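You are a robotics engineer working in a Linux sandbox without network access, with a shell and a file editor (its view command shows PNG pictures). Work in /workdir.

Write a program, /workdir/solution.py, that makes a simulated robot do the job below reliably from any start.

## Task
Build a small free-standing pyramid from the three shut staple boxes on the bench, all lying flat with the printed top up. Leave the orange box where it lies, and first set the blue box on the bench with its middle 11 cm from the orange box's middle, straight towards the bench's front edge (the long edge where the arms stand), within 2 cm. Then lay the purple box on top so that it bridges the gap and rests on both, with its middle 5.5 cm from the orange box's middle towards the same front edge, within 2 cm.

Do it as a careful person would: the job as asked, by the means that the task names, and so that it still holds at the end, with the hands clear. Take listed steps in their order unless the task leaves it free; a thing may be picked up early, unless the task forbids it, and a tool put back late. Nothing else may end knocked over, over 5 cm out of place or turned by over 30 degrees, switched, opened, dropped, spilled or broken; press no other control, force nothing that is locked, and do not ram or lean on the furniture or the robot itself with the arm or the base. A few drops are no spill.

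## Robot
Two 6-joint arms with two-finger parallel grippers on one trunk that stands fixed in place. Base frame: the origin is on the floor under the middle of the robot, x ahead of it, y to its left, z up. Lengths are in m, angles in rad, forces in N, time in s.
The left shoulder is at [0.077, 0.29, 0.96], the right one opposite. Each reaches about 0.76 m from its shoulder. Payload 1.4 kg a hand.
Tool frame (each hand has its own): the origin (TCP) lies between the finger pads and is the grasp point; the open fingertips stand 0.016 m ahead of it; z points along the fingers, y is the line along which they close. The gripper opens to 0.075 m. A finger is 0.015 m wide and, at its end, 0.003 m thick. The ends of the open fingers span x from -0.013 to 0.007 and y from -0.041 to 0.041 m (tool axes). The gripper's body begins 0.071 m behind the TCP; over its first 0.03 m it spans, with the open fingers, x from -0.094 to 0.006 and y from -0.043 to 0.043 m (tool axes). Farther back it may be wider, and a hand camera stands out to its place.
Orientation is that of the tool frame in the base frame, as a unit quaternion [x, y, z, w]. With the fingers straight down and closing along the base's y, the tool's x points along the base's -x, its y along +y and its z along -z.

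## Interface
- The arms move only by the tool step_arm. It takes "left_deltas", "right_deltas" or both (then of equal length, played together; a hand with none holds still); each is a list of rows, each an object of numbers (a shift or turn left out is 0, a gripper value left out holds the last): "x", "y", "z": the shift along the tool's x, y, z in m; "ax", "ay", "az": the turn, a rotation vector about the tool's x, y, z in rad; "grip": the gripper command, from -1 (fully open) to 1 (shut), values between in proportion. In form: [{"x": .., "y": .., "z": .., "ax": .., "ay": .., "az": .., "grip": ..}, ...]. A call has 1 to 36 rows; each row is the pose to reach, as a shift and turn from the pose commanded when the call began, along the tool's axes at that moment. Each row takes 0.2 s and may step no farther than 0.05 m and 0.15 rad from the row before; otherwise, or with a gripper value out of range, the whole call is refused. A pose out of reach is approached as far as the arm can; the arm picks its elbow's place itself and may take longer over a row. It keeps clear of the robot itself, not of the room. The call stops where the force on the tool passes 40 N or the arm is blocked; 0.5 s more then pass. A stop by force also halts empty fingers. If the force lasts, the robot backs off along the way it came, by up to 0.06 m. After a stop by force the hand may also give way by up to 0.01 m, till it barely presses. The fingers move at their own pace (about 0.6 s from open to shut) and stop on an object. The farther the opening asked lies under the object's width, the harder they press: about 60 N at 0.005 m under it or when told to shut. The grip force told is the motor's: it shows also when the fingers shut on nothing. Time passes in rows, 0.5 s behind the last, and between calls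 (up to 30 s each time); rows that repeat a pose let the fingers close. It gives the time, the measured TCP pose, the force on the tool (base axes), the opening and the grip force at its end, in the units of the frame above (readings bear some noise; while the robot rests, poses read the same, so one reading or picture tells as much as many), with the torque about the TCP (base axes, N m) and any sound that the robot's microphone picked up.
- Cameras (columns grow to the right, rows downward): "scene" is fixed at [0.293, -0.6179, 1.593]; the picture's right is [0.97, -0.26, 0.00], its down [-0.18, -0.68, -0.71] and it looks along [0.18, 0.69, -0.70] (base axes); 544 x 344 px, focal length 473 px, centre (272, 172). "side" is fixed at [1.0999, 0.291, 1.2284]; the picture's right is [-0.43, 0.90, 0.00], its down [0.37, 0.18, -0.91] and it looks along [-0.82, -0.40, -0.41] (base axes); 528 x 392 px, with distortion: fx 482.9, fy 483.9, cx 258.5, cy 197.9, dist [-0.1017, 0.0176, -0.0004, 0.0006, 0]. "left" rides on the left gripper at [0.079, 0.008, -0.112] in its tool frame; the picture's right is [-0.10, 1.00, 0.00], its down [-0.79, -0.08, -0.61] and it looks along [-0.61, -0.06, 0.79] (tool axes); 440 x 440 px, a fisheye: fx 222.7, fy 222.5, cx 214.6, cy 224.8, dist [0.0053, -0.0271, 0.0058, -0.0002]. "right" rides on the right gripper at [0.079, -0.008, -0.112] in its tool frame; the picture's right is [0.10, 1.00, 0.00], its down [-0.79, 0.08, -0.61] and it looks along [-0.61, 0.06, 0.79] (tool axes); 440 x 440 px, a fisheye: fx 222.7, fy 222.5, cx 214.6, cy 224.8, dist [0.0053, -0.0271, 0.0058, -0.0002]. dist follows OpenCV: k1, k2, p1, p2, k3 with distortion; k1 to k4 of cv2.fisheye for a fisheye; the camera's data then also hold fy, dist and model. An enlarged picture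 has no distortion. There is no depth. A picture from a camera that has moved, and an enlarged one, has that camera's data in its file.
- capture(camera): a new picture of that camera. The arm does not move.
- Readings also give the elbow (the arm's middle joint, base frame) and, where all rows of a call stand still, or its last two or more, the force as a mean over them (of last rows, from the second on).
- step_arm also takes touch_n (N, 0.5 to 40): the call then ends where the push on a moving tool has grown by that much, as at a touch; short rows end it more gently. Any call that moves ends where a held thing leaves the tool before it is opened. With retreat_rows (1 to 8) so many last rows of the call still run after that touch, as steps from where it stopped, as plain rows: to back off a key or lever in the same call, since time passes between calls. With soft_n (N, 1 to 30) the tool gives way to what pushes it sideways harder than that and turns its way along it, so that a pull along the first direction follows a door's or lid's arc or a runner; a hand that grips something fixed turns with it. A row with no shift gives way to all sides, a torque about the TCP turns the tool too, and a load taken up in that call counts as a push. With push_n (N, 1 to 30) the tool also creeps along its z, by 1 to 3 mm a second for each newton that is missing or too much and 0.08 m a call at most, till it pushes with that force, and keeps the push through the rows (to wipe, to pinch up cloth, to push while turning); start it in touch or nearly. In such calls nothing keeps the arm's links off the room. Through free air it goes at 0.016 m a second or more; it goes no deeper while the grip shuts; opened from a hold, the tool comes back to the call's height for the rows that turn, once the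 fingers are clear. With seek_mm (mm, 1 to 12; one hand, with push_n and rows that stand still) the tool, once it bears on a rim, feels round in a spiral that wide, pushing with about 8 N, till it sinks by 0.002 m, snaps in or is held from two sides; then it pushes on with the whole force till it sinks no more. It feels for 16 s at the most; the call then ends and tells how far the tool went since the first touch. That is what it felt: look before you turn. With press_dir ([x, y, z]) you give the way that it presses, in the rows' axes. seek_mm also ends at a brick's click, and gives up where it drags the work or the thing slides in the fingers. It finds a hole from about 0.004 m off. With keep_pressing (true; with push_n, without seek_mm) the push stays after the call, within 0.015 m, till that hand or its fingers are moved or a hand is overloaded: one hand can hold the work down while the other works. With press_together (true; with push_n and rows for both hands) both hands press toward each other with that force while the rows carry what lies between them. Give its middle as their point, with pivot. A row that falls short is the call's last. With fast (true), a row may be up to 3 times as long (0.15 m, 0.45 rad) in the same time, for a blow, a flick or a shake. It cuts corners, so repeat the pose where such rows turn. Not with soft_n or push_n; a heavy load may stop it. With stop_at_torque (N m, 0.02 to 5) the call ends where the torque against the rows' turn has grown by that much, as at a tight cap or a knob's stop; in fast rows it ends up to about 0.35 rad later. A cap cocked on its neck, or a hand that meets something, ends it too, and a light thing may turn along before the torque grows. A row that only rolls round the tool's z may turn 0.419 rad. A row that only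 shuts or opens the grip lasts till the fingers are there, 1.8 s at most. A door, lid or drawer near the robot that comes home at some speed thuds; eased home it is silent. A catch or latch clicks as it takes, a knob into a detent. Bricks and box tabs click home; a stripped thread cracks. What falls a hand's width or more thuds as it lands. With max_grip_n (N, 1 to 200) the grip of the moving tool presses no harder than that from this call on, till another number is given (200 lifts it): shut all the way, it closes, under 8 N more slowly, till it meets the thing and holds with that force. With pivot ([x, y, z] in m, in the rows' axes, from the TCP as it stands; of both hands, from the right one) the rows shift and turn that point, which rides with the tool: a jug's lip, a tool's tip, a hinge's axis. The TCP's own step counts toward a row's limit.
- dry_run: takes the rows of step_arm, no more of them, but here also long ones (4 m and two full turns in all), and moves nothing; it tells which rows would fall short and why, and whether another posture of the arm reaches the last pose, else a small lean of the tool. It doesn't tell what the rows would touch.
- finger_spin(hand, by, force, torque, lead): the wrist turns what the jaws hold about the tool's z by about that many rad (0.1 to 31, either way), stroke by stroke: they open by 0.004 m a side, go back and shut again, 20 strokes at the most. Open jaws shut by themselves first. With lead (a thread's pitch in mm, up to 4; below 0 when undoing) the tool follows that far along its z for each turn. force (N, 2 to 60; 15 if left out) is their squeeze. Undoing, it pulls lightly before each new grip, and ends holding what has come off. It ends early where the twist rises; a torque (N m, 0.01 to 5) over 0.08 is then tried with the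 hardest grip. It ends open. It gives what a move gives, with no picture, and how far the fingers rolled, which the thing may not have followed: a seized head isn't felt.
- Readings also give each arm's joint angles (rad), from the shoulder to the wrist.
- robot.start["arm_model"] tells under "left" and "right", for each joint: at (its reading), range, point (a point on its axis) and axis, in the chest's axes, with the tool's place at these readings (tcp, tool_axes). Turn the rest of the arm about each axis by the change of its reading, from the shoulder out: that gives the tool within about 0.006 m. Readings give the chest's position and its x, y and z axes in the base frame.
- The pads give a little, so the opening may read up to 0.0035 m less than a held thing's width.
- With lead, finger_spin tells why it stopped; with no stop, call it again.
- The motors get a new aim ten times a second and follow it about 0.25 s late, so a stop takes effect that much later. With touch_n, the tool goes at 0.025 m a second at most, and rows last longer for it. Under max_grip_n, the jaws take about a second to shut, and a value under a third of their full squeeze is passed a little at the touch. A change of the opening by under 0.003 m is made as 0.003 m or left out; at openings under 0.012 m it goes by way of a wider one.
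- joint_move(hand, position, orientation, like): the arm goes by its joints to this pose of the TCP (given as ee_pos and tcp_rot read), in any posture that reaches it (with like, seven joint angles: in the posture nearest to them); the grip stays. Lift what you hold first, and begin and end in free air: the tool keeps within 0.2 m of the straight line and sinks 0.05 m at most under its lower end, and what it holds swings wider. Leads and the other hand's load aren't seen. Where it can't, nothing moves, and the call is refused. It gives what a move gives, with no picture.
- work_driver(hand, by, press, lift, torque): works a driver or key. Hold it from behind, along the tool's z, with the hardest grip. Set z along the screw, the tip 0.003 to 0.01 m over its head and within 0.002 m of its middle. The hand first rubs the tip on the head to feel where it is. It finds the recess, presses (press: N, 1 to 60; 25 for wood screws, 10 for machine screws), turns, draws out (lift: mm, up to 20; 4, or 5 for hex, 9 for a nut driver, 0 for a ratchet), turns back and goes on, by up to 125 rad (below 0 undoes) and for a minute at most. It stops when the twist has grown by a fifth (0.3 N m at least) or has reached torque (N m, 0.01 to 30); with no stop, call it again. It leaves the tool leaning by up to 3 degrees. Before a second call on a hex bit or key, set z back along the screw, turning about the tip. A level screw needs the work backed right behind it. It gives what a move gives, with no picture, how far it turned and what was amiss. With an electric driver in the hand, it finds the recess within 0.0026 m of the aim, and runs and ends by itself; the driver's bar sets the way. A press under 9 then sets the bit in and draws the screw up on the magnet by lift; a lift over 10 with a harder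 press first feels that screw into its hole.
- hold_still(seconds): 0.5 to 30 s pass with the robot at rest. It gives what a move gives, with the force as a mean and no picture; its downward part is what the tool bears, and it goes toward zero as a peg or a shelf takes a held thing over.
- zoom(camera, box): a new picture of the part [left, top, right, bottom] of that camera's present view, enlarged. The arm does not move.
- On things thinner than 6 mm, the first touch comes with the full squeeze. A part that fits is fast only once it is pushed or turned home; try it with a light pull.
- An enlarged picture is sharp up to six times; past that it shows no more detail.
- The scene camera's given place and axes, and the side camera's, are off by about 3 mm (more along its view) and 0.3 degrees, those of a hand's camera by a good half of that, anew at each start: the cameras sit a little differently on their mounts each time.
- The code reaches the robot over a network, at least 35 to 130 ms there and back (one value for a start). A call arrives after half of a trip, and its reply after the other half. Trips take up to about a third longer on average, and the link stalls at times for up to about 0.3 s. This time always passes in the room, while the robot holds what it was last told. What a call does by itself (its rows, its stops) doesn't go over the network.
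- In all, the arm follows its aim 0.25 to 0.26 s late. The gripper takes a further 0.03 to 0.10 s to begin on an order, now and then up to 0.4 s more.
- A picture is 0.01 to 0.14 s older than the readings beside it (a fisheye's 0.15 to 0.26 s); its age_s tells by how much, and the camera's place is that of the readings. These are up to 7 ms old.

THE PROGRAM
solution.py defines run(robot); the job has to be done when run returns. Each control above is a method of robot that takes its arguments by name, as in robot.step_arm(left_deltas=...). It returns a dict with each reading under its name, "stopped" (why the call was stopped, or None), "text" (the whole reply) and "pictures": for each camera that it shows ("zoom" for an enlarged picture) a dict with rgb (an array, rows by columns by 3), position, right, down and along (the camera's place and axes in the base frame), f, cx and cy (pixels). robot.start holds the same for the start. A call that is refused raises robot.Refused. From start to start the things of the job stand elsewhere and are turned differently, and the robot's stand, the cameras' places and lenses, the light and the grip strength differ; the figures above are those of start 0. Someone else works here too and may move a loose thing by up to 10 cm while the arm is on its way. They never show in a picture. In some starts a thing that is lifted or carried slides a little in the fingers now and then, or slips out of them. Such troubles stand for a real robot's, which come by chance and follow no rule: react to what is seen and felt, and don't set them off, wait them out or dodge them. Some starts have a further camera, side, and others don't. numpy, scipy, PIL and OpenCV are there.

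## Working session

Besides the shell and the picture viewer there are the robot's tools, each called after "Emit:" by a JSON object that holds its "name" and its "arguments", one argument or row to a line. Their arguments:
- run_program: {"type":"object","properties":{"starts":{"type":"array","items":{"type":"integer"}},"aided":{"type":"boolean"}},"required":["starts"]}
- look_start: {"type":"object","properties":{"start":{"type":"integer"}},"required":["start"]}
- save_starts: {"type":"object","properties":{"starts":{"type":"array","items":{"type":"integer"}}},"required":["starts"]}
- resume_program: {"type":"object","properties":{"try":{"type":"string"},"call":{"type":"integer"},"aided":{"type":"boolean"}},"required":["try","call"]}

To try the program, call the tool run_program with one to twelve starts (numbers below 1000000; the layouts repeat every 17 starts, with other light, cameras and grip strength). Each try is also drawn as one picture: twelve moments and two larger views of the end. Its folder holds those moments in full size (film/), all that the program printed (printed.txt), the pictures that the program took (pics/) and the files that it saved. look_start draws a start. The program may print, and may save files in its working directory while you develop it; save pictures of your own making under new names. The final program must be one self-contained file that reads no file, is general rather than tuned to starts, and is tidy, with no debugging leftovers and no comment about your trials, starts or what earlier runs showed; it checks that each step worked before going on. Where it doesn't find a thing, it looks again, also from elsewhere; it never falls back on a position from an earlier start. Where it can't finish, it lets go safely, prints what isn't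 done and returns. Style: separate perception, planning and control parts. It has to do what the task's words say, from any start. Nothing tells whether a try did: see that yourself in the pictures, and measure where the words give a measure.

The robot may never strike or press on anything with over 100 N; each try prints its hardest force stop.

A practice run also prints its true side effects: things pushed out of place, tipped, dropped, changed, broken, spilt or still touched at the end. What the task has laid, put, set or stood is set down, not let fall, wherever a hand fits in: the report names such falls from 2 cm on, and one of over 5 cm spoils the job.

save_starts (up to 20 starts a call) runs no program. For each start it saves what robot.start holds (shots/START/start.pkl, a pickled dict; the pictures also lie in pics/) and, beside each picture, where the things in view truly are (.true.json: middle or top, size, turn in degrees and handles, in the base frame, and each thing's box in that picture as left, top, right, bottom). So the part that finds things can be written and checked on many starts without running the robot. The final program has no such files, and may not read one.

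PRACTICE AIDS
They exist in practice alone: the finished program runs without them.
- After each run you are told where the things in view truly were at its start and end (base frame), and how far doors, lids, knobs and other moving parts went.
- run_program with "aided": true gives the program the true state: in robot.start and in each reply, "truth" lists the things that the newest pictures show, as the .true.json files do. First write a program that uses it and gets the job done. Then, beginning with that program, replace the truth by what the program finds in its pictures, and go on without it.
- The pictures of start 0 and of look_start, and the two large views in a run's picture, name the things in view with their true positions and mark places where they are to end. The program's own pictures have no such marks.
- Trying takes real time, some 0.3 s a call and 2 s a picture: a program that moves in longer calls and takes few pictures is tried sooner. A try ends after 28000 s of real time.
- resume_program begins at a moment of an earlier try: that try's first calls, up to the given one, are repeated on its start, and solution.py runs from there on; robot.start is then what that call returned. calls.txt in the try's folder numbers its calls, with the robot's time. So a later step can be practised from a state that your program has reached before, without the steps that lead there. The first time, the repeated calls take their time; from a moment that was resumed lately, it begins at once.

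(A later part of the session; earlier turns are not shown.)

```bash
cd /workdir; cat src/e_ctrl.py src/f_job.py
```

```text
# ======================================================================================
# Control
# ======================================================================================

ROW_TIME, MAX_ROWS = 0.2, 34
FREE_SPEED, CARRY_SPEED, NEAR_SPEED = 0.2, 0.12, 0.05
GRIP_FORCE, TOUCH_FORCE = 7.5, 14
OPEN, SHUT = -1.0, 1.0


class Arm:
    """One arm. Its moves are given as true poses, and sent as steps from where it truly is."""

    def __init__(self, robot, hand, readings):
        self.robot, self.hand, self.readings = robot, hand, readings
        self.chain = Chain(robot.start, hand)
        self.error = np.eye(4)      # the true tool pose in the frame of the read one
        self.gripping = False

    @property
    def read_pose(self):
        axes = Rotation.from_quat(self.readings[f"{self.hand}_tcp_rot"]).as_matrix()
        return make_pose(self.readings[f"{self.hand}_ee_pos"], axes)

    @property
    def pose(self):
        return self.read_pose @ self.error

    @property
    def opening(self):
        return self.readings[f"{self.hand}_opening"]

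    @property
    def holds_box(self):
        return self.gripping and abs(self.opening - BOX[1]) < 0.007

    def is_plausible(self, correction):
        """Whether the hand can truly be that far from where it is read."""
        error = difference(correction @ self.read_pose, self.read_pose)
        return np.linalg.norm(error[:3]) < 0.045 and np.linalg.norm(error[3:]) < 14 * DEG

    def believe(self, correction):
        self.error = inverse(self.read_pose) @ correction @ self.read_pose

    def skeleton(self, pose):
        return self.chain.skeleton(pose @ inverse(self.error))

    def distance(self, pose):
        return np.linalg.norm(pose[:2, 3] - self.chain.points[0, :2])

    def _send(self, rows, **options):
        reply = self.robot.step_arm(**{f"{self.hand}_deltas": rows}, **options)
        self.readings.update(reply)
        return reply["stopped"]

    def move(self, target, speed, **options):
        """Goes straight to a pose, easing in and out. Returns why it was stopped, or None."""
        step = difference(inverse(self.pose) @ target, np.eye(4))
        seconds = max(np.linalg.norm(step[:3]) / speed, np.linalg.norm(step[3:]) / (0.3 + 1.5 * speed))
        count = int(np.ceil(1.5 * seconds / ROW_TIME + 1e-6))
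        if count > MAX_ROWS:
            halfway = moved(self.pose, *np.split(difference(target, self.pose) / 2, 2))
            return self.move(halfway, speed, **options) or self.move(target, speed, **options)
        parts = np.minimum(np.arange(1, count + 2) / count, 1)
        rows = [dict(zip(("x", "y", "z", "ax", "ay", "az"), map(float, step * part * part * (3 - 2 * part))))
                for part in parts]
        return self._send(rows, **options)

    def go(self, target, speed, tolerance=None):
        """A move through free air, repeated while the soft joints leave it short of the tolerance."""
        for _ in range(3):
            stopped = self.move(target, speed)
            if stopped:
                raise Trouble(f"the {self.hand} arm was stopped: {stopped}")
            if tolerance is None or np.linalg.norm(difference(target, self.pose)[:3]) < tolerance:
                break

    def creep(self, target):
        """Goes up or down to a pose in short steps, each aimed anew. Returns the height left.

        The sticky joints may let some steps pass before they follow. Where something holds
        the tool up, those steps are taken back, so that it does not spring aside when freed.
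        """
        rising = target[2, 3] > self.pose[2, 3]
        way, most_lag = (UP, 0.05) if rising else (-UP, 0.022)

        def ahead(pose):
            return (pose[:3, 3] - self.pose[:3, 3]) @ way

        ordered, touches = self.pose, 0
        for _ in range(20):
            left = ahead(target)
            if left < 0.001 or touches > 1 or ahead(ordered) > (0.006 if left < 0.003 else most_lag):
                break
            step = np.clip(left + 0.001, 0.004, 0.011)
            aim = moved(target, (step - left) * way)
            ordered = ordered @ inverse(self.pose) @ aim
            stopped = self.move(aim, NEAR_SPEED, touch_n=TOUCH_FORCE)
            followed = ahead(aim) < step / 2
            touches = touches + 1 if stopped and not followed else 0
            ordered = self.pose if stopped or followed else ordered
        if ahead(ordered) > 0.003 and not rising:
            self.move(self.pose @ inverse(ordered) @ self.pose, NEAR_SPEED)
        return ahead(target)

    def wait(self):
        self._send([{}] * 4)

    def shut(self):
        self.gripping = True
        self._send([{"grip": SHUT}], max_grip_n=GRIP_FORCE)
        self._send([{"grip": SHUT}])

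    def open(self):
        self.gripping = False
        for _ in range(3):
            self._send([{"grip": OPEN}])
            if self.opening > BOX[1] + 0.008:
                break


# ======================================================================================
# The job
# ======================================================================================

class Job:
    MAX_ROUNDS = 14
    TRAVEL_HEIGHT = 0.09    # of an empty hand over the bench
    # Places (x, y to the arm's side, lean in degrees) from which the hands look for a missing box.
    VIEWPOINTS = ((0.36, 0.30, 0), (0.42, 0.16, 15), (0.42, 0.42, 15), (0.28, 0.20, -10))

    def __init__(self, robot):
        readings = dict(robot.start)
        self.arms = {hand: Arm(robot, hand, readings) for hand in HANDS}
        self.world = World(robot, self.arms)
        self.planner = Planner(self.world, self.arms)
        self.mishaps = (Trouble, robot.Refused, np.linalg.LinAlgError, cv2.error, ValueError)

    # ---- Empty hands ----

    def is_low(self, arm):
        return arm.pose[2, 3] < self.world.bench.height + self.TRAVEL_HEIGHT - 0.01

    def withdraw(self, arm):
        """Takes the fingers up past the box's sides, then back to where the camera sees it."""
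        start = arm.pose
        arm.creep(moved(start, 0.03 * UP))
        arm.go(moved(start, 0.13 * unit(UP - start[:3, 2])), FREE_SPEED)

    def travel(self, arm, target):
        """Takes an empty hand to a pose, high enough to pass over the boxes."""
        if self.is_low(arm):
            self.withdraw(arm)
        rise = max(self.world.bench.height + self.TRAVEL_HEIGHT - target[2, 3], 0)
        arm.go(moved(target, rise * UP), FREE_SPEED, 0.02)

    def find_boxes(self):
        """Surveys the bench, from other places as well if something is not found."""
        for viewpoint in (None, *self.VIEWPOINTS):
            if viewpoint:
                x, y, lean = viewpoint
                for arm, side in zip(self.arms.values(), (1, -1)):
                    z = max(arm.pose[2, 3], arm.chain.points[1, 2] + 0.04)
                    arm.go(make_pose((x, side * y, z), tool_axes(0, lean * DEG)), FREE_SPEED)
            missing = [f"the {name} box" for name in sorted(self.world.survey())]
            if self.world.bench is None or self.world.bench.front is None:
                missing.append("the bench's front edge")
            if not missing:
                return
        raise Trouble("not found: " + ", ".join(missing))

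    def post_lookout(self, transfer):
        """Puts the idle hand where it is out of the way and its camera sees the place."""
        box, target = self.world.boxes[transfer.name], self.planner.target(transfer)
        tools = [pose @ transfer.grasp for pose in (box, target)]
        site = target[:3, 3] if transfer.spot is not None else self.planner.goal("purple")[:3, 3]
        idle = other_hand(transfer.hand)
        lookout = self.planner.lookout(idle, site, tools + [backed_off(tool, BACK_OFF) for tool in tools])
        self.travel(self.arms[idle], lookout)

    # ---- Picking up ----

    def check_unmoved(self, before):
        for name, pose in before.items():
            change = difference(self.world.boxes[name], pose)
            if np.linalg.norm(change[:2]) > 0.02 or abs(change[5]) > 12 * DEG:
                raise Trouble(f"the {name} box has been moved")

    def aim(self, transfer, height, tolerance):
        """Brings the tool to a height over the grasp by its own camera. Tells if that saw the box."""
        arm, world, name = self.arms[transfer.hand], self.world, transfer.name
        before = {name: world.boxes[name]}
        for attempt in range(6):
            if not world.look([name], arm.hand):
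                return False
            self.check_unmoved(before)
            box = world.boxes[name]
            target = moved(box @ transfer.grasp, height * UP)
            error = difference(inverse(box) @ target, inverse(box) @ arm.pose)
            leeway = 1 + attempt / 6
            if (np.abs(error[:3]) < leeway * np.array(tolerance)).all() and np.linalg.norm(error[3:]) < leeway * 2.5 * DEG:
                return True
            arm.go(target, NEAR_SPEED)
        raise Trouble(f"the {arm.hand} hand does not get to the {name} box")

    def pick(self, transfer):
        arm, world, name = self.arms[transfer.hand], self.world, transfer.name
        before, over = dict(world.boxes), 0.038
        self.travel(arm, backed_off(world.boxes[name] @ transfer.grasp, BACK_OFF))
        if name not in world.look(NAMES, arm.hand, all_round=True):
            raise Trouble(f"the {name} box is out of sight")
        self.check_unmoved(before)
        arm.go(moved(world.boxes[name] @ transfer.grasp, over * UP), CARRY_SPEED)
        if not self.aim(transfer, over, (0.005, 0.002, 0.005)):
            raise Trouble(f"the {name} box is not under the hand")
        if arm.creep(world.boxes[name] @ transfer.grasp) > 0.008:
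            raise Trouble(f"the fingers do not get down round the {name} box")
        self.aim(transfer, 0, (0.006, 0.005, 0.004))
        arm.shut()
        if not arm.holds_box:
            raise Trouble(f"the fingers missed the {name} box")
        world.levels.pop(name, None)

    # ---- Carrying and setting down ----

    def move_held(self, transfer, pose):
        """Moves the held box to a pose, again while it is left too low or too high."""
        arm, boxes, name = self.arms[transfer.hand], self.world.boxes, transfer.name
        grasp = self.planner.present_grasp(transfer)
        for _ in range(3):
            stopped = arm.move(pose @ grasp, CARRY_SPEED if level_distance(pose, boxes[name]) > 0.03 else NEAR_SPEED)
            boxes[name] = arm.pose @ inverse(grasp)
            if not arm.holds_box:
                raise Trouble(f"the {name} box slipped out of the fingers")
            if stopped:
                raise Trouble(f"the {name} box was stopped on its way: {stopped}")
            if abs(boxes[name][2, 3] - pose[2, 3]) < 0.005:
                break

    def lower_held(self, transfer, place):
        arm, grasp = self.arms[transfer.hand], self.planner.present_grasp(transfer)
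        arm.creep(place @ grasp)
        self.world.boxes[transfer.name] = arm.pose @ inverse(grasp)

    def measure_held(self, transfer):
        """Measures the held box and the boxes near it or its place, in the same pictures."""
        world, name = self.world, transfer.name
        places = world.boxes[name], self.planner.target(transfer)
        near = [n for n in NAMES if min(level_distance(world.boxes[n], place) for place in places) < 0.2]
        world.look(near, transfer.hand, all_round=True, held=name)
        if not self.arms[transfer.hand].holds_box:
            raise Trouble(f"the {name} box slipped out of the fingers")

    def carry(self, transfer, watching=True):
        """Takes the held box, leg by leg, till it hovers right over its place."""
        boxes, planner, tolerance = self.world.boxes, self.planner, 0.003 if watching else 0.008
        for _ in range(16):
            leg = planner.next_leg(transfer)
            only_rises = level_distance(leg, boxes[transfer.name]) < 1e-6
            self.move_held(transfer, leg)
            if only_rises:
                continue
            if watching:
                self.measure_held(transfer)
                hindrance = planner.hindrance(transfer)
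                if hindrance:
                    raise Trouble(hindrance)
            if planner.hovers(transfer, tolerance):
                return
            if level_distance(leg, planner.target(transfer)) < 0.01:
                tolerance += 0.0005
        raise Trouble(f"the {transfer.name} box does not get to its place")

    def place(self, transfer):
        arm, planner = self.arms[transfer.hand], self.planner
        for _ in range(3):
            self.carry(transfer)
            self.lower_held(transfer, moved(planner.target(transfer), -0.001 * UP))
            self.measure_held(transfer)
            error = difference(planner.target(transfer), self.world.boxes[transfer.name])
            if np.linalg.norm(error[:2]) < 0.008 and abs(error[2]) < 0.005:
                arm.open()
                self.withdraw(arm)
                return
        raise Trouble(f"the {transfer.name} box does not come to rest in its place")

    def let_go(self, transfer, origin):
        """Sets down whatever the hand still holds, on the bare bench if it can, and frees the hand."""
        arm, boxes, name = self.arms[transfer.hand], self.world.boxes, transfer.name
        if arm.gripping:
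            arm.wait()
        if arm.holds_box:
            with suppress(*self.mishaps):
                self.world.look([name], arm.hand)
                transfer.spot = self.planner.refuge(transfer, origin)
                if level_distance(boxes[name], transfer.spot) > 0.005:
                    self.carry(transfer, watching=False)
        if arm.gripping and arm.opening > 0.008:
            fall = self.world.bench.level_z(0) - boxes[name][2, 3]
            self.lower_held(transfer, moved(boxes[name], (min(fall, 0) - 0.006) * UP))
            arm.open()
        if self.is_low(arm):
            self.withdraw(arm)
        if arm.gripping:
            arm.open()

    # ---- The whole ----

    def move_box(self, transfer):
        origin = self.world.boxes[transfer.name]
        try:
            self.post_lookout(transfer)
            self.pick(transfer)
            self.place(transfer)
        except self.mishaps:
            self.planner.note_failure(transfer)
            self.let_go(transfer, origin)
            raise

    def build(self):
        """Moves one box after the other till the cameras show the pyramid. Returns those left over."""
        unfinished, idle_rounds = ["blue", "purple"], 0
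        for rounds_left in range(self.MAX_ROUNDS, -1, -1):
            idle_rounds += 1
            try:
                self.find_boxes()
                unfinished = self.planner.unfinished()
                if not unfinished or not rounds_left:
                    break
                transfer = self.planner.next_transfer()
                if transfer is None:
                    raise Trouble(f"no hand can take the {unfinished[0]} box to its place")
                idle_rounds = 0
                self.move_box(transfer)
            except self.mishaps as mishap:
                print(f"Trouble: {mishap}")
            if idle_rounds == 3:
                break
        return unfinished


def run(robot):
    unfinished = Job(robot).build()
    for name in unfinished:
        print(f"Not done: the {name} box is not seen to lie in its place.")
    if not unfinished:
        print("Done: the blue box lies in front of the orange one, and the purple box bridges both.")
```

```bash
cd /workdir; cat src/b_perc.py
```

```text
# ======================================================================================
# Perception: one picture
# ======================================================================================

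def blur(image, sigma):
    return cv2.GaussianBlur(image, (0, 0), sigma).reshape(image.shape)


def hue_of(rgb):
    """Log ratios red to green and blue to green, which shading hardly changes."""
    log = np.log(np.maximum(rgb, 0) + 0.04)
    return log[..., 0] - log[..., 1], log[..., 2] - log[..., 1]


def colour_masks(rgb):
    """Sorts pixels, given as multiples of the bench's colour, by what they may show."""
    red, blue = hue_of(rgb)
    light = rgb.mean(-1)
    black = (light < 0.15) | (light < 0.33) & (np.abs(red - 0.02) < 0.14)
    return {
        "orange": ~black & (red > 0.27) & (blue < -0.15) & (blue > -0.2 - 1.15 * red),
        "blue": ~black & (red < -0.11) & (blue > -0.25),
        "purple": ~black & (red > 0.08) & (red < 0.4) & (blue > -0.09),
        "bench": ~black & (np.abs(red) < 0.07) & (np.abs(blue) < 0.10),
        "gripper": black | (light < 0.7) & (np.abs(red - 0.07) < 0.13) & (blue < -0.09),
    }


class Lens:
    """A camera's geometry. The correction takes its place as read to its place as believed."""

    def __init__(self, data, correction=np.eye(4)):
        axes = Rotation.from_matrix(np.array([data["right"], data["down"], data["along"]]).T)
        self.read_pose = make_pose(data["position"], axes.as_matrix())
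        self.pose = correction @ self.read_pose
        self.focal = np.array([data["f"], data.get("fy", data["f"])])
        self.centre = np.array([data["cx"], data["cy"]]) - 0.5
        self.model, self.dist = data.get("model"), data.get("dist")
        self.size = np.array(np.shape(data["rgb"])[1::-1])

    @property
    def position(self):
        return self.pose[:3, 3]

    def project(self, points):
        """Pixels of points in the base frame; those the lens cannot show land far outside."""
        x, y, z = np.moveaxis(transform(inverse(self.pose), points), -1, 0)
        r = np.hypot(x, y) + 1e-12
        angle = np.arctan2(r, z)
        if self.model == "fisheye":
            radius = angle * np.polyval([*self.dist[3::-1], 1], angle ** 2)
            shown = (radius * self.focal[0] < 0.53 * self.size.min()) & (angle < 1.5)
        else:
            radius = np.tan(np.minimum(angle, 1.4))
            shown = angle < (1.4 if self.dist is None else 0.9)
            if self.dist is not None:
                radius = radius * np.polyval([self.dist[4], self.dist[1], self.dist[0], 1], radius ** 2)
        pixels = np.stack([x, y], -1) * (radius / r)[..., None] * self.focal + self.centre
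        return np.where(shown[..., None], pixels, -1e4)

    def shows(self, pixels):
        return ((pixels > 1) & (pixels < self.size - 2)).all(-1)

    def window(self, points):
        """The part of the picture that holds the points, for a zoom; None if it holds too few."""
        pixels = self.project(points)
        if self.shows(pixels).mean() < 0.25:
            return None
        pixels = np.clip(pixels[pixels[:, 0] > -1e4], 0, self.size)
        size = self.size * np.clip((np.ptp(pixels, axis=0) / self.size).max(), 0.2, 1)
        corner = np.clip((pixels.min(0) + pixels.max(0) - size) / 2, 0, self.size - size)
        return [int(v) for v in (*corner, *(corner + size))]


def colours_of(data):
    return np.asarray(data["rgb"], np.float32)[..., :3] / 128


def bench_hue(data, height):
    """The bench's hue in a camera's cast: the commonest bright one in front of the robot, at about that height."""
    lens = Lens(data)
    x, y = np.meshgrid(np.arange(0.3, 0.7, 0.008), np.arange(-0.4, 0.4, 0.008))
    pixels = lens.project(np.dstack([x, y, np.full_like(x, height)]))
    columns, rows = np.int32(pixels[lens.shows(pixels)]).T
    rgb = blur(colours_of(data), 1.5)[rows, columns]
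    limits = np.linspace(-1.01, 1.01, 102)
    counts = np.histogram2d(*hue_of(rgb), bins=limits, weights=np.minimum(rgb.mean(-1), 1) ** 2)[0]
    return limits[list(np.unravel_index(blur(counts, 2).argmax(), counts.shape))] + 0.01


class Picture(Lens):
    """A camera's picture, its colours given as multiples of the bench's colour."""

    def __init__(self, camera, data, correction, hue):
        super().__init__(data, correction)
        self.camera = camera
        rgb = colours_of(data)
        self.rgb = rgb / self._bench_colour(blur(rgb, 1.5), hue)

    @staticmethod
    def _bench_colour(rgb, hue):
        """The middle colour of the pixels that have about the bench's hue."""
        hues, bright = np.dstack(hue_of(rgb)), rgb.mean(-1) > 0.25
        colour = np.median(rgb, (0, 1)) + np.float32(0.01)
        for radius in (0.12, 0.08, 0.06):
            near = bright & (np.linalg.norm(hues - hue, axis=-1) < radius)
            if near.sum() > 100:
                colour = np.median(rgb[near], 0)
                hue = hue_of(colour)
        return colour

    def sample(self, points, smooth):
        """The colours at a grid of points, and which of the points are in the picture."""
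        pixels = self.project(points).astype(np.float32)
        rgb = cv2.remap(blur(self.rgb, smooth), pixels, None, cv2.INTER_LINEAR, borderMode=cv2.BORDER_REPLICATE)
        return rgb, self.shows(pixels)


class Patch:
    """The part of a picture round a box, as a small pinhole camera aimed at it would see it."""

    def __init__(self, picture, pose, size, margin):
        self.position = picture.position
        along = unit(pose[:3, 3] - self.position)
        right = unit(np.cross(picture.pose[:3, 1], along))
        self.axes = np.array([right, np.cross(along, right), along])
        corners = self._plane(transform(pose, CORNERS))
        span = np.ptp(corners, axis=0).max()
        self.focal = size / span
        self.origin = corners.min(0) - margin * span
        self.width, self.height = ((np.ptp(corners, axis=0) + 2 * margin * span) * self.focal).astype(int)
        self.scale = self.focal / picture.focal[0]
        self.rgb, self.valid = picture.sample(self.position + self.rays(1), max(0.6, 0.5 / self.scale))

    def _plane(self, points):
        local = (points - self.position) @ self.axes.T
        return local[..., :2] / np.maximum(local[..., 2:], 0.01)

    def project(self, points):
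        return (self._plane(points) - self.origin) * self.focal

    def ray(self, pixels):
        plane = pixels / self.focal + self.origin
        return np.concatenate([plane, np.ones_like(plane[..., :1])], -1) @ self.axes

    def rays(self, fineness):
        """A grid of directions, `fineness` of them to a pixel each way."""
        u, v = ((np.arange(n * fineness) + 0.5) / fineness - 0.5 for n in (self.width, self.height))
        return self.ray(np.stack(np.meshgrid(u, v), -1))

    def silhouette(self, pose):
        mask = np.zeros((self.height, self.width), np.uint8)
        pixels = np.clip(self.project(transform(pose, CORNERS)), -2000, 2000)
        cv2.fillConvexPoly(mask, cv2.convexHull(np.int32(pixels * 16)), 1, shift=4)
        return mask


class BoxModel:
    """What a box looks like: patches of paint on a cuboid, whose colours each fit adapts."""

    GROUND = {"orange": (2.1, 1.1, 0.6), "blue": (0.75, 1.3, 1.35), "purple": (1.4, 1.1, 1.15)}
    LABEL = {"orange": (2.2, 2.1, 1.5), "blue": (2.2, 2.1, 1.5), "purple": (2.0, 1.75, 1.1)}
    WHITE, BLACK, CARD = (2.2, 2.0, 1.5), (0.5, 0.45, 0.35), (1.2, 1.0, 0.7)
    SIDE_SHADE = 0.6
    (AIR, TOP, TOP_LABEL, TOP_TYPE, THIN_PRINT, BOLD_PRINT,
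     SIDE, SIDE_LABEL, SIDE_TYPE, END, EDGE, PAINTS) = range(12)
    TEXELS_PER_MM = 4
    # Rectangles (paint, u from, u to, v from, v to) in mm from the middle of a face.
    TOP_PRINT = ((TOP_LABEL, 22.4, 44.3, -26.3, 26.3), (TOP_TYPE, 26.6, 40.0, -22.4, 22.4),
                 (THIN_PRINT, -2.3, 4.0, -22.3, 22.3), (THIN_PRINT, -16.4, -10.0, -18.7, 18.7),
                 (BOLD_PRINT, -34.7, -23.0, -18.0, 18.0), (THIN_PRINT, -42.3, -39.3, -19.7, 19.7),
                 (EDGE, -49, -48, -32, 32))
    SIDE_PRINT = ((SIDE_LABEL, -3.5, 46.5, -13.0, 11.5), (SIDE_TYPE, 0.5, 42.5, -3.0, 9.0))
    END_PRINT = ((END, -30.8, 30.8, -13.8, 13.8),)

    def __init__(self):
        side = self._face(self.SIDE, self.SIDE_PRINT)
        end = self._face(self.EDGE, self.END_PRINT)
        self.faces = np.array([end, end, side, side[::-1], self._face(self.END, ()),
                               self._face(self.TOP, self.TOP_PRINT)])

    def _face(self, ground, rectangles):
        face = np.full((100 * self.TEXELS_PER_MM,) * 2, ground, np.uint8)
        for paint, *limits in rectangles:
            u0, u1, v0, v1 = np.round((np.array(limits) + 50) * self.TEXELS_PER_MM).astype(int)
            face[u0:u1, v0:v1] = paint
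        return face

    def palette(self, name):
        ground, label, white, black = map(np.array, (self.GROUND[name], self.LABEL[name], self.WHITE, self.BLACK))
        typed = 0.4 * label + 0.6 * black
        shaded = [self.SIDE_SHADE * colour for colour in (ground, label, typed, ground)]
        return np.array([np.zeros(3), ground, label, typed, 0.55 * ground + 0.45 * white,
                         0.35 * ground + 0.65 * white, *shaded, self.CARD], np.float32)

    def render(self, pose, position, rays):
        """The paint that each ray meets, and the point of the box at or next to which it passes."""
        origin = transform(inverse(pose), position).astype(np.float32)
        half = HALF.astype(np.float32)
        rays = np.moveaxis(rays @ pose[:3, :3] + 1e-9, -1, 0).astype(np.float32, order="C")
        middle, depth = -origin[:, None, None] / rays, np.abs(half[:, None, None] / rays)
        enter, leave = middle - depth, (middle + depth).min(0)
        near = enter.max(0)
        hit = near < leave
        x, y, z = (np.clip(o + r * np.where(hit, near, (near + leave) / 2), -h, h)
                   for o, r, h in zip(origin, rays, half))
        on_end, on_flat = enter[0] == near, enter[2] == near
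        facing = np.arange(3) * 2 + (origin > 0)
        face = np.where(on_flat, facing[2], np.where(on_end, facing[0], facing[1]))
        u, v = (((c * 1000 + 50) * self.TEXELS_PER_MM).astype(int)
                for c in (np.where(on_end, y, x), np.where(on_flat, y, z)))
        return self.faces[face, u, v] * hit, np.stack([x, y, z], -1)


MODEL = BoxModel()
COARSE_TO_FINE, FINE = (3.0, 1.8, 1.1), (1.5, 1.1)      # blurs of a fit, in pixels of its patch
UNREADABLE = 0.55       # the lettering score of a top too small or too flat in view to judge


@dataclass
class Sighting:
    """A box as one picture shows it."""
    name: str
    picture: Picture
    pose: np.ndarray
    information: np.ndarray     # inverse covariance of the pose's shift and turn
    match: float                # how well picture and model agree, up to 1
    lettering: float            # the same for the print on the top alone
    colour: float               # the share of the plain card that has the box's colour
    seen: float                 # the share of the box that is not hidden

    @property
    def good(self):
        return (self.match > 0.68 and self.lettering > 0.5 and self.match + self.lettering > 1.34
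                and self.colour > 0.5 and self.seen > 0.25)

    @property
    def score(self):
        return self.match + self.lettering + 0.3 * self.seen


def seen_end_on(picture, pose):
    """Whether a camera is so close and low that it can tell a box's place, but not its turn."""
    camera = transform(inverse(pose), picture.position) - HALF[2] * UP
    return np.linalg.norm(camera) < 0.2 and unit(camera)[2] < np.sin(15 * DEG)


class BoxFitter:
    """Moves the rendered box, from blurred to sharp, till it agrees with a patch."""

    # Brightness and two colour differences; the latter count more, as shadows spare them.
    CHANNELS = np.float32([[0.33, 0.33, 0.33], [1, -1, 0], [0, -0.7, 0.7]])

    def __init__(self, picture, name, guess, hiders):
        self.picture, self.name, self.guess = picture, name, guess
        self.end_on = seen_end_on(picture, guess)
        turn_spread = np.array([0.1, 0.1, 0.1] if self.end_on else [5, 5, 20]) * DEG
        self.prior = np.diag(1 / np.square([0.03, 0.03, 0.025, *turn_spread]))
        self.patch = Patch(picture, guess, size=84, margin=0.22)
        self.rays = self.patch.rays(2)
        self.observed = self.patch.rgb @ self.CHANNELS.T
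        self.palette = MODEL.palette(name) @ self.CHANNELS.T
        gripper = colour_masks(blur(self.patch.rgb, 1.0))["gripper"].astype(np.uint8)
        hidden = cv2.morphologyEx(gripper, cv2.MORPH_OPEN, np.ones((5, 5), np.uint8))
        for pose in hiders:
            hidden |= self.patch.silhouette(pose)
        reach = 2 * int(1.5 + self.patch.scale) + 1
        self.free = (self.patch.valid & (cv2.dilate(hidden, np.ones((reach, reach))) == 0)).astype(np.float32)

    def _smooth(self, image, weight, sigma):
        weight = weight[..., None]
        return blur(image * weight, sigma) / (blur(weight, sigma) + 1e-6)

    def _paint_shares(self, pose):
        """How much of each paint each pixel holds, and the box's point at each pixel."""
        paint, points = MODEL.render(pose, self.patch.position, self.rays)
        shares = cv2.resize(np.eye(MODEL.PAINTS, dtype=np.float32)[paint], self.free.shape[::-1],
                            interpolation=cv2.INTER_AREA)
        return blur(shares, np.hypot(0.95 * self.patch.scale, 0.5)), points[::2, ::2]

    def _compare(self, sharp_shares, sigma):
        """The model's picture in adapted colours, the observed one and the model's gradients."""
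        shares = self._smooth(sharp_shares, self.free, sigma)
        observed = self._smooth(self.observed, self.free, sigma)
        air = shares[..., :1]
        behind = self._smooth(self.observed, self.free * (sharp_shares[..., 0] > 0.97), 2 + sigma)
        box_only = observed - air * behind
        inside = self.free * (1 - air[..., 0])
        design, target = shares[inside > 0.5][:, 1:], box_only[inside > 0.5]
        ridge = 3.0 * np.eye(MODEL.PAINTS - 1, dtype=np.float32)
        palette = np.linalg.solve(design.T @ design + ridge, design.T @ target + ridge @ self.palette[1:])
        painted = shares[..., 1:] @ palette
        shading = (self._smooth(box_only[..., :1], inside, 9) + 0.05) / (self._smooth(painted[..., :1], inside, 9) + 0.05)
        gradients = [shading * np.gradient(painted, axis=a) + behind * np.gradient(air, axis=a) for a in (1, 0)]
        return shading * painted + air * behind, observed, gradients

    def _step(self, pose, sigma):
        """One robust Gauss-Newton step: the better pose and its information."""
        shares, points = self._paint_shares(pose)
        use = (self.free > 0) & (blur(shares[..., 0], sigma) < 0.97)
        if use.sum() < 150:
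            return pose, self.prior
        model, observed, (du, dv) = self._compare(shares, sigma)
        error = blur(np.square(observed - model).sum(-1), 1.0)[use]
        du, dv, residual = du[use], dv[use], (observed - model)[use]
        steep = (du ** 2 + dv ** 2).sum(-1)
        noise = np.median(error[steep >= np.median(steep)]) + 1e-4
        correlated = 4 * np.pi * (sigma ** 2 + self.patch.scale ** 2)
        weight = 1 / (1 + error / (4 * noise)) / (noise * correlated)

        lever = points[use] @ pose[:3, :3].T
        local = (lever + pose[:3, 3] - self.patch.position) @ self.patch.axes.T
        jacobian = 0
        for k, gradient in enumerate((du, dv)):
            flow = self.patch.axes[k] - local[:, k:k + 1] / local[:, 2:] * self.patch.axes[2]
            flow *= self.patch.focal / local[:, 2:]
            jacobian = jacobian - gradient[..., None] * np.c_[flow, np.cross(lever, flow)][:, None]
        jacobian = jacobian.reshape(-1, 6)
        weighted = jacobian.T * np.repeat(weight, 3)
        information = weighted @ jacobian + self.prior
        step = np.linalg.solve(information, weighted @ residual.ravel() + self.prior @ difference(self.guess, pose))
        return moved(pose, step[:3], step[3:]), information

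    def _agreement(self, model, observed, weight):
        """The correlation of two pictures' details where the weight is set."""
        a, b = ((image - self._smooth(image, weight, 4 + self.patch.scale))[weight > 0].ravel()
                for image in (model, observed))
        return float(a @ b / (np.linalg.norm(a) * np.linalg.norm(b) + 1e-9))

    def _judge(self, pose, information):
        shares, _ = self._paint_shares(pose)
        cover = (1 - shares[..., 0]) * self.free
        seen = cover.sum() / max(self.patch.silhouette(pose).sum(), 1)
        if cover.sum() < 150:
            return Sighting(self.name, self.picture, pose, information, 0, 0, 0, seen)
        model, observed, _ = self._compare(shares, 1.3)
        match = self._agreement(model, observed, self.free * (blur(cover, 1.5) > 0.03))
        top = self.free * (shares[..., MODEL.TOP:MODEL.SIDE].sum(-1) > 0.9)
        lettering = UNREADABLE if self.end_on or top.sum() < 200 else self._agreement(
            self._smooth(shares, self.free, 1.0) @ self.palette, self._smooth(self.observed, self.free, 1.0), top)
        plain = self.free * shares[..., [MODEL.TOP, MODEL.SIDE, MODEL.END]].sum(-1) > 0.7
        colour = colour_masks(blur(self.patch.rgb, 0.7))[self.name][plain].sum() / (plain.sum() + 1)
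        return Sighting(self.name, self.picture, pose, information, match, lettering, colour, seen)

    def run(self, pose, sigmas):
        for sigma in sigmas:
            for _ in range(8):
                before = self.patch.project(transform(pose, CORNERS))
                pose, information = self._step(pose, sigma)
                if np.abs(self.patch.project(transform(pose, CORNERS)) - before).max() < 0.08 * sigma:
                    break
        return self._judge(pose, information)


def slide_onto_colour(picture, name, poses):
    """Of poses that share a middle, the one whose outline, shifted, best covers the box's colour."""
    patch = Patch(picture, poses[0], size=40, margin=0.8)
    masks = colour_masks(blur(patch.rgb, 0.7))
    votes = np.float32((masks[name] - 0.7 * masks["bench"]) * patch.valid)
    best = (0, None, None)
    for pose in poses:
        outline = patch.silhouette(pose)
        left, top, width, height = cv2.boundingRect(outline)
        if width == 0:
            continue
        scores = cv2.matchTemplate(votes, np.float32(outline[top:top + height, left:left + width]), cv2.TM_CCORR)
        rows, columns = np.indices(scores.shape)
        _, score, _, (column, row) = cv2.minMaxLoc(scores - 0.5 * np.hypot(columns - left, rows - top))
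        if score > best[0]:
            best = (score, pose, unit(patch.ray(patch.project(pose[:3, 3]) + (column - left, row - top))))
    return best[1:]


def track_box(picture, name, guess, hiders=()):
    """Fits a box that is thought to lie near the guess."""
    if picture.shows(picture.project(transform(guess, CORNERS))).sum() < 2:
        return None
    _, ray = slide_onto_colour(picture, name, [guess])
    if ray is None:
        return None
    slid = make_pose(picture.position + ray * np.linalg.norm(guess[:3, 3] - picture.position), guess[:3, :3])
    found = []
    for start, sigmas in ((guess, FINE), (slid, COARSE_TO_FINE), (guess, COARSE_TO_FINE)):
        sighting = BoxFitter(picture, name, start, hiders).run(start, sigmas)
        found += [sighting] if sighting.good else []
        if found and (sighting.lettering > 0.72 or sigmas is not FINE):
            break
    return max(found, key=lambda s: s.score, default=None)


def shows_bare_bench(picture, pose):
    """Whether the picture shows the bench where a box ought to be."""
    rgb, valid = picture.sample(transform(pose, box_cover(-0.008)), 1.0)
    return (colour_masks(rgb)["bench"] & valid).mean() > 0.6


CELL = 0.004
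GRID = np.stack(np.meshgrid(np.arange(0.1, 1.0, CELL), np.arange(-0.8, 0.8, CELL)), -1)


def top_view(picture, height):
    """The picture laid onto the level grid at that height: colour masks, and what is in view."""
    rgb, valid = picture.sample(np.dstack([GRID, np.full(GRID.shape[:2], height)]), 1.0)
    return {key: mask & valid for key, mask in colour_masks(rgb).items()}, valid


def search_box(picture, name, height, tilts=((0, 0, 0),)):
    """Looks all over the bench for a box whose middle is at about that height."""
    mask = np.uint8(top_view(picture, height)[0][name])
    mask = cv2.morphologyEx(mask, cv2.MORPH_OPEN, np.ones((2, 2), np.uint8))
    mask = cv2.morphologyEx(mask, cv2.MORPH_CLOSE, np.ones((5, 5), np.uint8))
    count, labels, stats, _ = cv2.connectedComponentsWithStats(mask)
    sizes = stats[:, cv2.CC_STAT_AREA] * CELL ** 2 / (BOX[0] * BOX[1])
    blobs = sorted((k for k in range(1, count) if 0.15 < sizes[k] < 6), key=lambda k: -min(sizes[k], 1.5))
    found = []
    for blob, tilt in product(blobs[:3], tilts):
        middle = np.r_[GRID[labels == blob].mean(0), height]
        poses = [flat_pose(middle, yaw * DEG) @ make_pose(axes=rotation(tilt)) for yaw in range(0, 180, 12)]
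        pose, ray = slide_onto_colour(picture, name, poses)
        if pose is None or ray[2] > -0.05:
            continue
        pose[:3, 3] = picture.position + ray * (height - picture.position[2]) / ray[2]
        found += [BoxFitter(picture, name, start, ()).run(start, COARSE_TO_FINE) for start in (pose, pose @ HALF_TURN)]
    return max((s for s in found if s.good and s.match > 0.8 and s.lettering > 0.62),
               key=lambda s: s.score, default=None)
```

```bash
cd /workdir; cat src/c_world.py src/z_dev.py
```

```text
# ======================================================================================
# Perception: all cameras together
# ======================================================================================

@dataclass
class Bench:
    height: float
    edge: np.ndarray = None     # a point of the front edge
    front: np.ndarray = None    # the level direction straight towards the front edge
    free: np.ndarray = None     # the cells of GRID that hold nothing, unless it is one of the boxes

    def level_z(self, level):
        """The height of the middle of a box that has `level` boxes under it."""
        return self.height + HALF[2] + level * BOX[2]

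    def is_free(self, pose, margin):
        """Whether a box there, grown by the margin, would cover nothing but the bench and the boxes."""
        cells = np.round((transform(pose, box_cover(margin))[..., :2] - GRID[0, 0]) / CELL).astype(int)
        inside = ((cells >= 0) & (cells < GRID.shape[1::-1])).all()
        return inside and self.free[cells[..., 1], cells[..., 0]].mean() > 0.97


def find_front_edge(views):
    """The line along which the bench's colour ends on the robot's side: a point and its normal."""
    points = []
    for bare, valid in views:
        solid = cv2.morphologyEx(np.uint8(bare), cv2.MORPH_OPEN, np.ones((4, 4), np.uint8))
        first = solid.argmax(1)
        points += [GRID[row, column] for row, column in enumerate(first) if column > 3 and valid[row, column - 3]]
    points = np.array(points)
    if len(points) < 50:
        return None
    on_line = np.zeros(len(points), bool)
    for angle in np.arange(-45, 45, 0.5) * DEG:
        depth = points @ [np.cos(angle), np.sin(angle)]
        counts, limits = np.histogram(depth, np.arange(depth.min(), depth.max() + 3 * CELL, CELL))
        near = np.abs(depth - limits[np.argmax(counts[1:] + counts[:-1]) + 1]) < 1.5 * CELL
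        if near.sum() > on_line.sum():
            on_line = near
    points = points[on_line]
    if len(points) < 50 or np.ptp(points[:, 1]) < 0.25:
        return None
    slope = np.polyfit(points[:, 1], points[:, 0], 1)[0]
    return np.r_[points.mean(0), 0], unit(np.array([-1, slope, 0]))


def fuse(sightings, levels, bench, height_spread=1e-4):
    """The box poses, camera corrections and bench height that explain the sightings best.

    `levels` names the boxes that are known to lie flat, each with the number of boxes under it.
    """
    cameras = {s.picture.camera: s.picture for s in sightings}
    starts = {s.name: s.pose for s in sorted(sightings, key=lambda s: s.score)}
    weights = []
    for s in sightings:
        ray = s.pose[:3, 3] - s.picture.position
        covariance = np.linalg.inv(s.information) + np.diag(np.square([0.0007] * 3 + [0.5 * DEG] * 3))
        covariance[:3, :3] += np.outer(ray, ray) * 0.005 ** 2
        weights.append(np.linalg.cholesky(np.linalg.inv(covariance)).T)

    def unpack(x):
        parts = iter(x[1:].reshape(-1, 6))
        errors = {camera: next(parts) for camera in cameras}
        corrections = {c: moved(p.pose if c in HANDS else p.read_pose, *np.split(errors[c], 2)) @ inverse(p.read_pose)
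                       for c, p in cameras.items()}
        poses = {name: moved(start, *np.split(next(parts), 2)) for name, start in starts.items()}
        return poses, corrections, errors

    def residuals(x, misfit_scale):
        poses, corrections, errors = unpack(x)
        out = [[x[0] / height_spread]]
        for camera, error in errors.items():
            out.append(error / np.repeat((0.008, 3 * DEG) if camera in HANDS else (0.003, 0.3 * DEG), 3))
        for name, pose in poses.items():
            if name in levels:
                out.append([(pose[2, 3] - bench.level_z(levels[name]) - x[0]) / 0.0005, *pose[:2, 2] / (0.3 * DEG)])
        for s, weight in zip(sightings, weights):
            into_picture = s.picture.pose @ inverse(corrections[s.picture.camera] @ s.picture.read_pose)
            misfit = weight @ difference(into_picture @ poses[s.name], s.pose)
            out.append(misfit / (1 + misfit @ misfit / misfit_scale ** 2) ** 0.35)
        return np.concatenate(out)

    x = np.zeros(1 + 6 * (len(cameras) + len(starts)))
    for misfit_scale in (100, 6):
        x = least_squares(residuals, x, args=(misfit_scale,), x_scale=0.01, max_nfev=15, ftol=1e-3).x
    poses, corrections, _ = unpack(x)
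    return poses, corrections, bench.height + x[0]


class World:
    """What is known of the bench and the boxes, and of how far the cameras and hands are off."""

    USUAL_BENCH_HEIGHTS = (0.78, 0.72, 0.84, 0.90)
    # Tilts of a box that has one edge on the bench and leans on another box.
    LEANING = np.array([(30, 0, 0), (-30, 0, 0), (0, 22, 0), (0, -22, 0)]) * DEG

    def __init__(self, robot, arms):
        self.robot, self.arms = robot, arms
        self.lenses = {camera: Lens(data) for camera, data in robot.start["pictures"].items()}
        self.hues = {camera: bench_hue(data, self.USUAL_BENCH_HEIGHTS[0])
                     for camera, data in robot.start["pictures"].items()}
        self.fixed = [camera for camera in self.lenses if camera not in HANDS]
        self.corrections = {camera: np.eye(4) for camera in self.fixed}
        self.mounts = {hand: inverse(arms[hand].read_pose) @ self.lenses[hand].read_pose for hand in HANDS}
        self.bench = None
        self.boxes, self.levels = {}, {}

    def _correction(self, camera):
        if camera in HANDS:
            return self.arms[camera].pose @ inverse(self.arms[camera].read_pose)
        return self.corrections[camera]

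    def _take(self, camera, names=None):
        """A whole picture, or one enlarged round the named boxes; None if they are out of view."""
        if names is None:
            data = self.robot.capture(camera=camera)["pictures"][camera]
            return Picture(camera, data, self._correction(camera), self.hues[camera])
        lens = self.lenses[camera]
        if camera in HANDS:
            lens.pose = self.arms[camera].pose @ self.mounts[camera]
        window = lens.window(np.vstack([transform(self.boxes[n], CORNERS + 0.025 * np.sign(CORNERS)) for n in names]))
        if window is None:
            return None
        data = self.robot.zoom(camera=camera, box=window)["pictures"]["zoom"]
        return Picture(camera, data, self._correction(camera), self.hues[camera])

    def _track(self, picture, names):
        """Fits the named boxes, nearest first, each masked by the boxes in front of it."""
        def depth(name):
            position = self.boxes[name][:3, 3]
            return np.linalg.norm(position - picture.position) - 3 * position[2]

        sightings, hiders = [], []
        for name in sorted(self.boxes, key=depth):
            sighting = track_box(picture, name, self.boxes[name], hiders) if name in names else None
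            hiders.append(sighting.pose if sighting else self.boxes[name])
            sightings += [sighting] if sighting else []
        return sightings

    def _adopt(self, sightings, height_spread=1e-4):
        """Takes the sightings in, but for those of a hand that would have to be wildly off."""
        while sightings:
            poses, corrections, height = fuse(sightings, self.levels, self.bench, height_spread)
            wild = [c for c in corrections if c in HANDS and not self.arms[c].is_plausible(corrections[c])]
            if not wild:
                self.bench.height = height
                self.boxes.update(poses)
                for camera, correction in corrections.items():
                    if camera in HANDS:
                        self.arms[camera].believe(correction)
                    else:
                        self.corrections[camera] = correction
                break
            sightings = [s for s in sightings if s.picture.camera not in wild]
        return {s.name for s in sightings}

    def look(self, names, hand, all_round=False, held=None):
        """Measures boxes where they are expected, with a hand's camera or with all cameras.

        A box that has left its place is searched for. Returns the names of the boxes seen.
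        """
        others = [camera for camera in self.lenses if camera != hand] if all_round else []
        pictures = [p for p in [self._take(hand)] + [self._take(camera, names) for camera in others] if p]
        sightings = [s for picture in pictures for s in self._track(picture, names)]
        unseen = set(names) - {s.name for s in sightings}
        if all_round and any(shows_bare_bench(p, self.boxes[name]) for p in pictures for name in unseen):
            return set(NAMES) - self.survey(held)
        return self._adopt(sightings)

    def _locate(self, pictures, name):
        """Where most of the pictures show a box, searched without regard to where it was."""
        height = self.bench.level_z(0)
        found = [s for s in (search_box(p, name, height) for p in pictures) if s]
        if not found and name in self.boxes:
            found = [s for s in (search_box(p, name, height + HALF[2], self.LEANING) for p in pictures) if s]

        def support(sighting):
            agreeing = [s.score for s in found if np.linalg.norm(s.pose[:3, 3] - sighting.pose[:3, 3]) < 0.08]
            return sum(agreeing) + sighting.score + (sighting.picture.camera in self.fixed)

        return max(found, key=support).pose if found else None

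    def _sight_all(self, pictures):
        """Follows the boxes from where they were, and searches for those that few cameras see there."""
        def follow(names):
            return [s for picture in pictures for s in self._track(picture, names)]

        sightings = follow(NAMES)
        counts = {name: sum(s.name == name for s in sightings) for name in NAMES}
        doubtful = [name for name in NAMES if counts[name] < 2]
        for name in doubtful:
            before, pose = self.boxes.get(name), self._locate(pictures, name)
            if pose is not None:
                self.boxes[name] = pose
                if counts[name] and len(follow([name])) < counts[name]:
                    self.boxes[name] = before
        return follow(NAMES) if doubtful else sightings

    def _sort_into_levels(self, sightings, held, first):
        """Tells from a free fit which boxes lie flat on the bench, and which on top of another."""
        poses = fuse(sightings, {}, self.bench)[0]
        lowest = min(pose[2, 3] for pose in poses.values()) if first else self.bench.level_z(0)
        for name in set(poses) - {held}:
            self.levels.pop(name, None)
            if tilt_of(poses[name]) < 8 * DEG:
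                self.levels[name] = int(poses[name][2, 3] - lowest > 0.6 * BOX[2])

    def _map_bench(self, pictures):
        views = []
        for picture in pictures:
            picture.pose = self._correction(picture.camera) @ picture.read_pose
            masks, valid = top_view(picture, self.bench.height)
            views.append((masks["bench"], valid))
        grid = np.dstack([GRID, np.full(GRID.shape[:2], self.bench.level_z(0))])
        by_boxes = [(np.abs(transform(inverse(box), grid)[..., :2]) < HALF[:2] + 0.035).all(-1)
                    for box in self.boxes.values()]
        self.bench.free = np.any([bare for bare, _ in views] + by_boxes, axis=0)
        if self.bench.front is None:
            self.bench.edge, self.bench.front = find_front_edge(views) or (None, None)

    def survey(self, held=None):
        """Looks for all boxes with all cameras. Returns the names of those that were not found."""
        pictures = [self._take(camera) for camera in self.lenses]
        first = self.bench is None
        for height in self.USUAL_BENCH_HEIGHTS if first else [self.bench.height]:
            self.bench = Bench(height) if first else self.bench
            sightings = self._sight_all(pictures)
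            if sightings:
                break
        else:
            self.bench = None if first else self.bench
            return set(NAMES)
        self._sort_into_levels(sightings, held, first)
        seen = self._adopt(sightings, 0.05 if first else 1e-4)
        self._map_bench(pictures)
        return set(NAMES) - seen


# ---- development logging (not part of the final program) ----
import pickle as _pk, time as _tm
_LOG=[]; _FITS=[]; _S={}
def _f(a,k=1000,n=1): return '['+' '.join(f'{v*k:.{n}f}' for v in a)+']'
def _p6(d): return _f(d[:3])+_f(d[3:],1/DEG)
def _wrap(cls,name,after=None,before=None):
    orig=getattr(cls,name)
    def w(self,*a,**k):
        if before: before(self,*a,**k)
        r=orig(self,*a,**k)
        if after: after(self,r,*a,**k)
        return r
    setattr(cls,name,w)
def _mv(self,r,target,speed,**k):
    R=self.readings
    print(f"  t{R['time_s']:.1f} {self.hand[0]} move->{_f(target[:3,3],n=0)} err {_p6(difference(self.pose,target))} F{R[self.hand+'_force']} el {R[self.hand+'_joint angles'][3]:.2f} op {R[self.hand+'_opening']} gf {R[self.hand+'_grasp_force']}",'touch' if k else '',(r or '')[:110],*[f'{a}={b}' for a,b in _S.pop('extra',[])])
_wrap(Arm,'move',_mv)
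_os=Arm._send
def _send2(self,rows,**o):
    reply=self.robot.step_arm(**{f"{self.hand}_deltas": rows}, **o)
    self.readings.update(reply)
    for l in reply['text'].split('\n'):
        if not l.startswith(('time_s','left','right','chest','stopped')): print('    NOTE',l[:200])
    return reply['stopped']
Arm._send=_send2
_wrap(Arm,'shut',lambda s,r:print('  shut',s.readings[s.hand+'_opening'],s.readings[s.hand+'_grasp_force'],s.readings[s.hand+'_force']))
_wrap(Arm,'open',lambda s,r:print('  open',s.readings[s.hand+'_opening'],s.readings[s.hand+'_force']))
def _ad(self,r,sightings,*a):
    print('  LOOK',' '.join(f"{s.picture.camera[:2]}:{s.name[0]}({s.match:.2f},{s.lettering:.2f},{s.seen:.1f})" for s in sightings))
    for n in sorted({s.name for s in sightings}):
        b=self.boxes[n]; near=[f"in {h[0]} tool {_f((inverse(b)@A.pose)[:3,3])} lean {np.degrees(np.arctan2((inverse(b)@A.pose)[0,2],-(inverse(b)@A.pose)[2,2])):.1f}" for h,A in self.arms.items() if np.linalg.norm(A.pose[:3,3]-b[:3,3])<0.05]
        print('     ',n,_p6(difference(b,np.eye(4))),'lv',self.levels.get(n),*near)
    print('      E',*[h[0]+_p6(difference(self.arms[h].pose,self.arms[h].read_pose)) for h in HANDS if any(s.picture.camera==h for s in sightings)])
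_wrap(World,'_adopt',_ad)
_wrap(World,'survey',lambda s,r,**k:print('SURVEY missing',r,'z',s.bench and round(s.bench.height,4),'front',s.bench and s.bench.front is not None and _f(s.bench.front),'t',s.arms['left'].readings['time_s'],'cpu %.0f'%_tm.process_time()))
_wrap(Arm,'creep',lambda s,r,t:print('  crept, left %.1f'%(r*1000)))
_wrap(Planner,'next_transfer',lambda s,r:print('TRANSFER',r and (r.name,r.hand,'lean %.0f'%(np.degrees(np.arccos(-r.grasp[2,2]))),_f(r.grasp[:3,3]),r.turned,r.spot is not None and _f(r.spot[:3,3]))))
_op=Picture.__init__
def _pi(self,camera,data,correction,hue):
    _op(self,camera,data,correction,hue); self.idx=len(_LOG); _LOG.append((camera,{k:(v if k!='rgb' else cv2.imencode('.png',v)[1]) for k,v in data.items()},correction))
Picture.__init__=_pi
_ot=track_box
def track_box(picture,name,guess,hiders=()):
    r=_ot(picture,name,guess,hiders); _FITS.append((picture.idx,name,guess,list(hiders),None if r is None else r.pose)); return r
_run=run
import builtins as _b
_OUT=[]
def print(*a):
    l=' '.join(map(str,a)); _OUT.append(l)
    if not l.startswith((' ','SURVEY','TRANSFER')): _b.print(l)
def run(robot):
    if 'noside' in _OPT: robot.start['pictures'].pop('side',None)
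    try: _run(robot)
    finally:
        _pk.dump((_LOG,_FITS),open('fits.pkl','wb')); open('log.txt','w').write('\n'.join(_OUT)+'\n')
# ---- fault injection ----
_run2=run
def _scramble(robot,rng,plan):
    """Moves boxes to odd places with the program's own means, then starts afresh."""
    job=Job(robot)
    for name,shift,yaw in plan:
        job.find_boxes(); box=job.world.boxes[name]
        if isinstance(shift,str):
            spot=moved(job.planner.goal('blue'),np.r_[rng.uniform(-.04,0.0),rng.uniform(-.05,.05),0],yaw*UP)
        else: spot=moved(box,shift,yaw*UP)
        t=job.planner.transfer_to(name,spot) if not any(overlap(spot,b,0.01) for b in job.planner.others(name)) and job.world.bench.is_free(spot,0.01) else None
        print('SCRAMBLE',name,_f(spot[:3,3],n=0),round(yaw/DEG),t is not None)
        if t is None: continue
        t.spot=spot
        try: job.move_box(t)
        except Trouble as e: print('SCRAMBLE trouble',e)
    r=None
    for h,s in (('left',1),('right',-1)): job.travel(job.arms[h],job.planner.rest(h))
    pics={c:robot.capture(camera=c)['pictures'][c] for c in job.world.lenses}
    robot.start.update({k:v for k,v in job.arms['left'].readings.items() if k.startswith(('left','right','time'))}); robot.start['pictures']=pics
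def run(robot):
    rng=np.random.default_rng(int(abs(robot.start['pictures']['scene']['position'][0])*1e5))
    if 'noside' in _OPT: robot.start['pictures'].pop('side',None)
    if 'drop' in _OPT:
        st={'drops':{'blue':int(rng.integers(1,5)),'purple':int(rng.integers(2,7))},'name':None}
        _wrap(Job,'move_held',before=lambda s,t,p:st.update(name=t.name),after=lambda *a:st.update(name=None))
        o=Arm._send
        def send(self,rows,**k):
            n=st['name']
            if n and self.gripping and self.holds_box and len(rows)>1:
                st['drops'][n]-=1
                if st['drops'][n]==-1:
                    o(self,rows[:int(rng.integers(1,len(rows)))],**k); print('INJECT drop',n,_f(self.pose[:3,3],n=0))
                    o(self,[{'grip':-1.0}]); o(self,[{'grip':1.0}]); st['name']=None
                    return 'the held thing left the tool' if self.opening<0.05 else None
            return o(self,rows,**k)
        Arm._send=send
    if 'shift' in _OPT:
        todo={'blue':1,'purple':1}
        def before(self,t):
            if todo.pop(t.name,0):
                a=rng.uniform(0,2*np.pi); n=rng.choice([t.name,t.name,'orange'])
                self.world.boxes[n]=moved(self.world.boxes[n],rng.uniform(.03,.1)*np.r_[np.cos(a),np.sin(a),0],rng.uniform(-.4,.4)*UP); print('INJECT belief',n,_f(self.world.boxes[n][:3,3],n=0))
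        _wrap(Job,'pick',before=before)
    if 'scramble' in _OPT:
        def sh():
            a=rng.uniform(0,2*np.pi); return rng.uniform(.03,.1)*np.r_[np.cos(a),np.sin(a),0]
        _scramble(robot,rng,[('blue',sh(),rng.uniform(-.9,.9)),('purple','site' if rng.random()<.5 else sh(),rng.uniform(-.9,.9))])
    _run2(robot)
```

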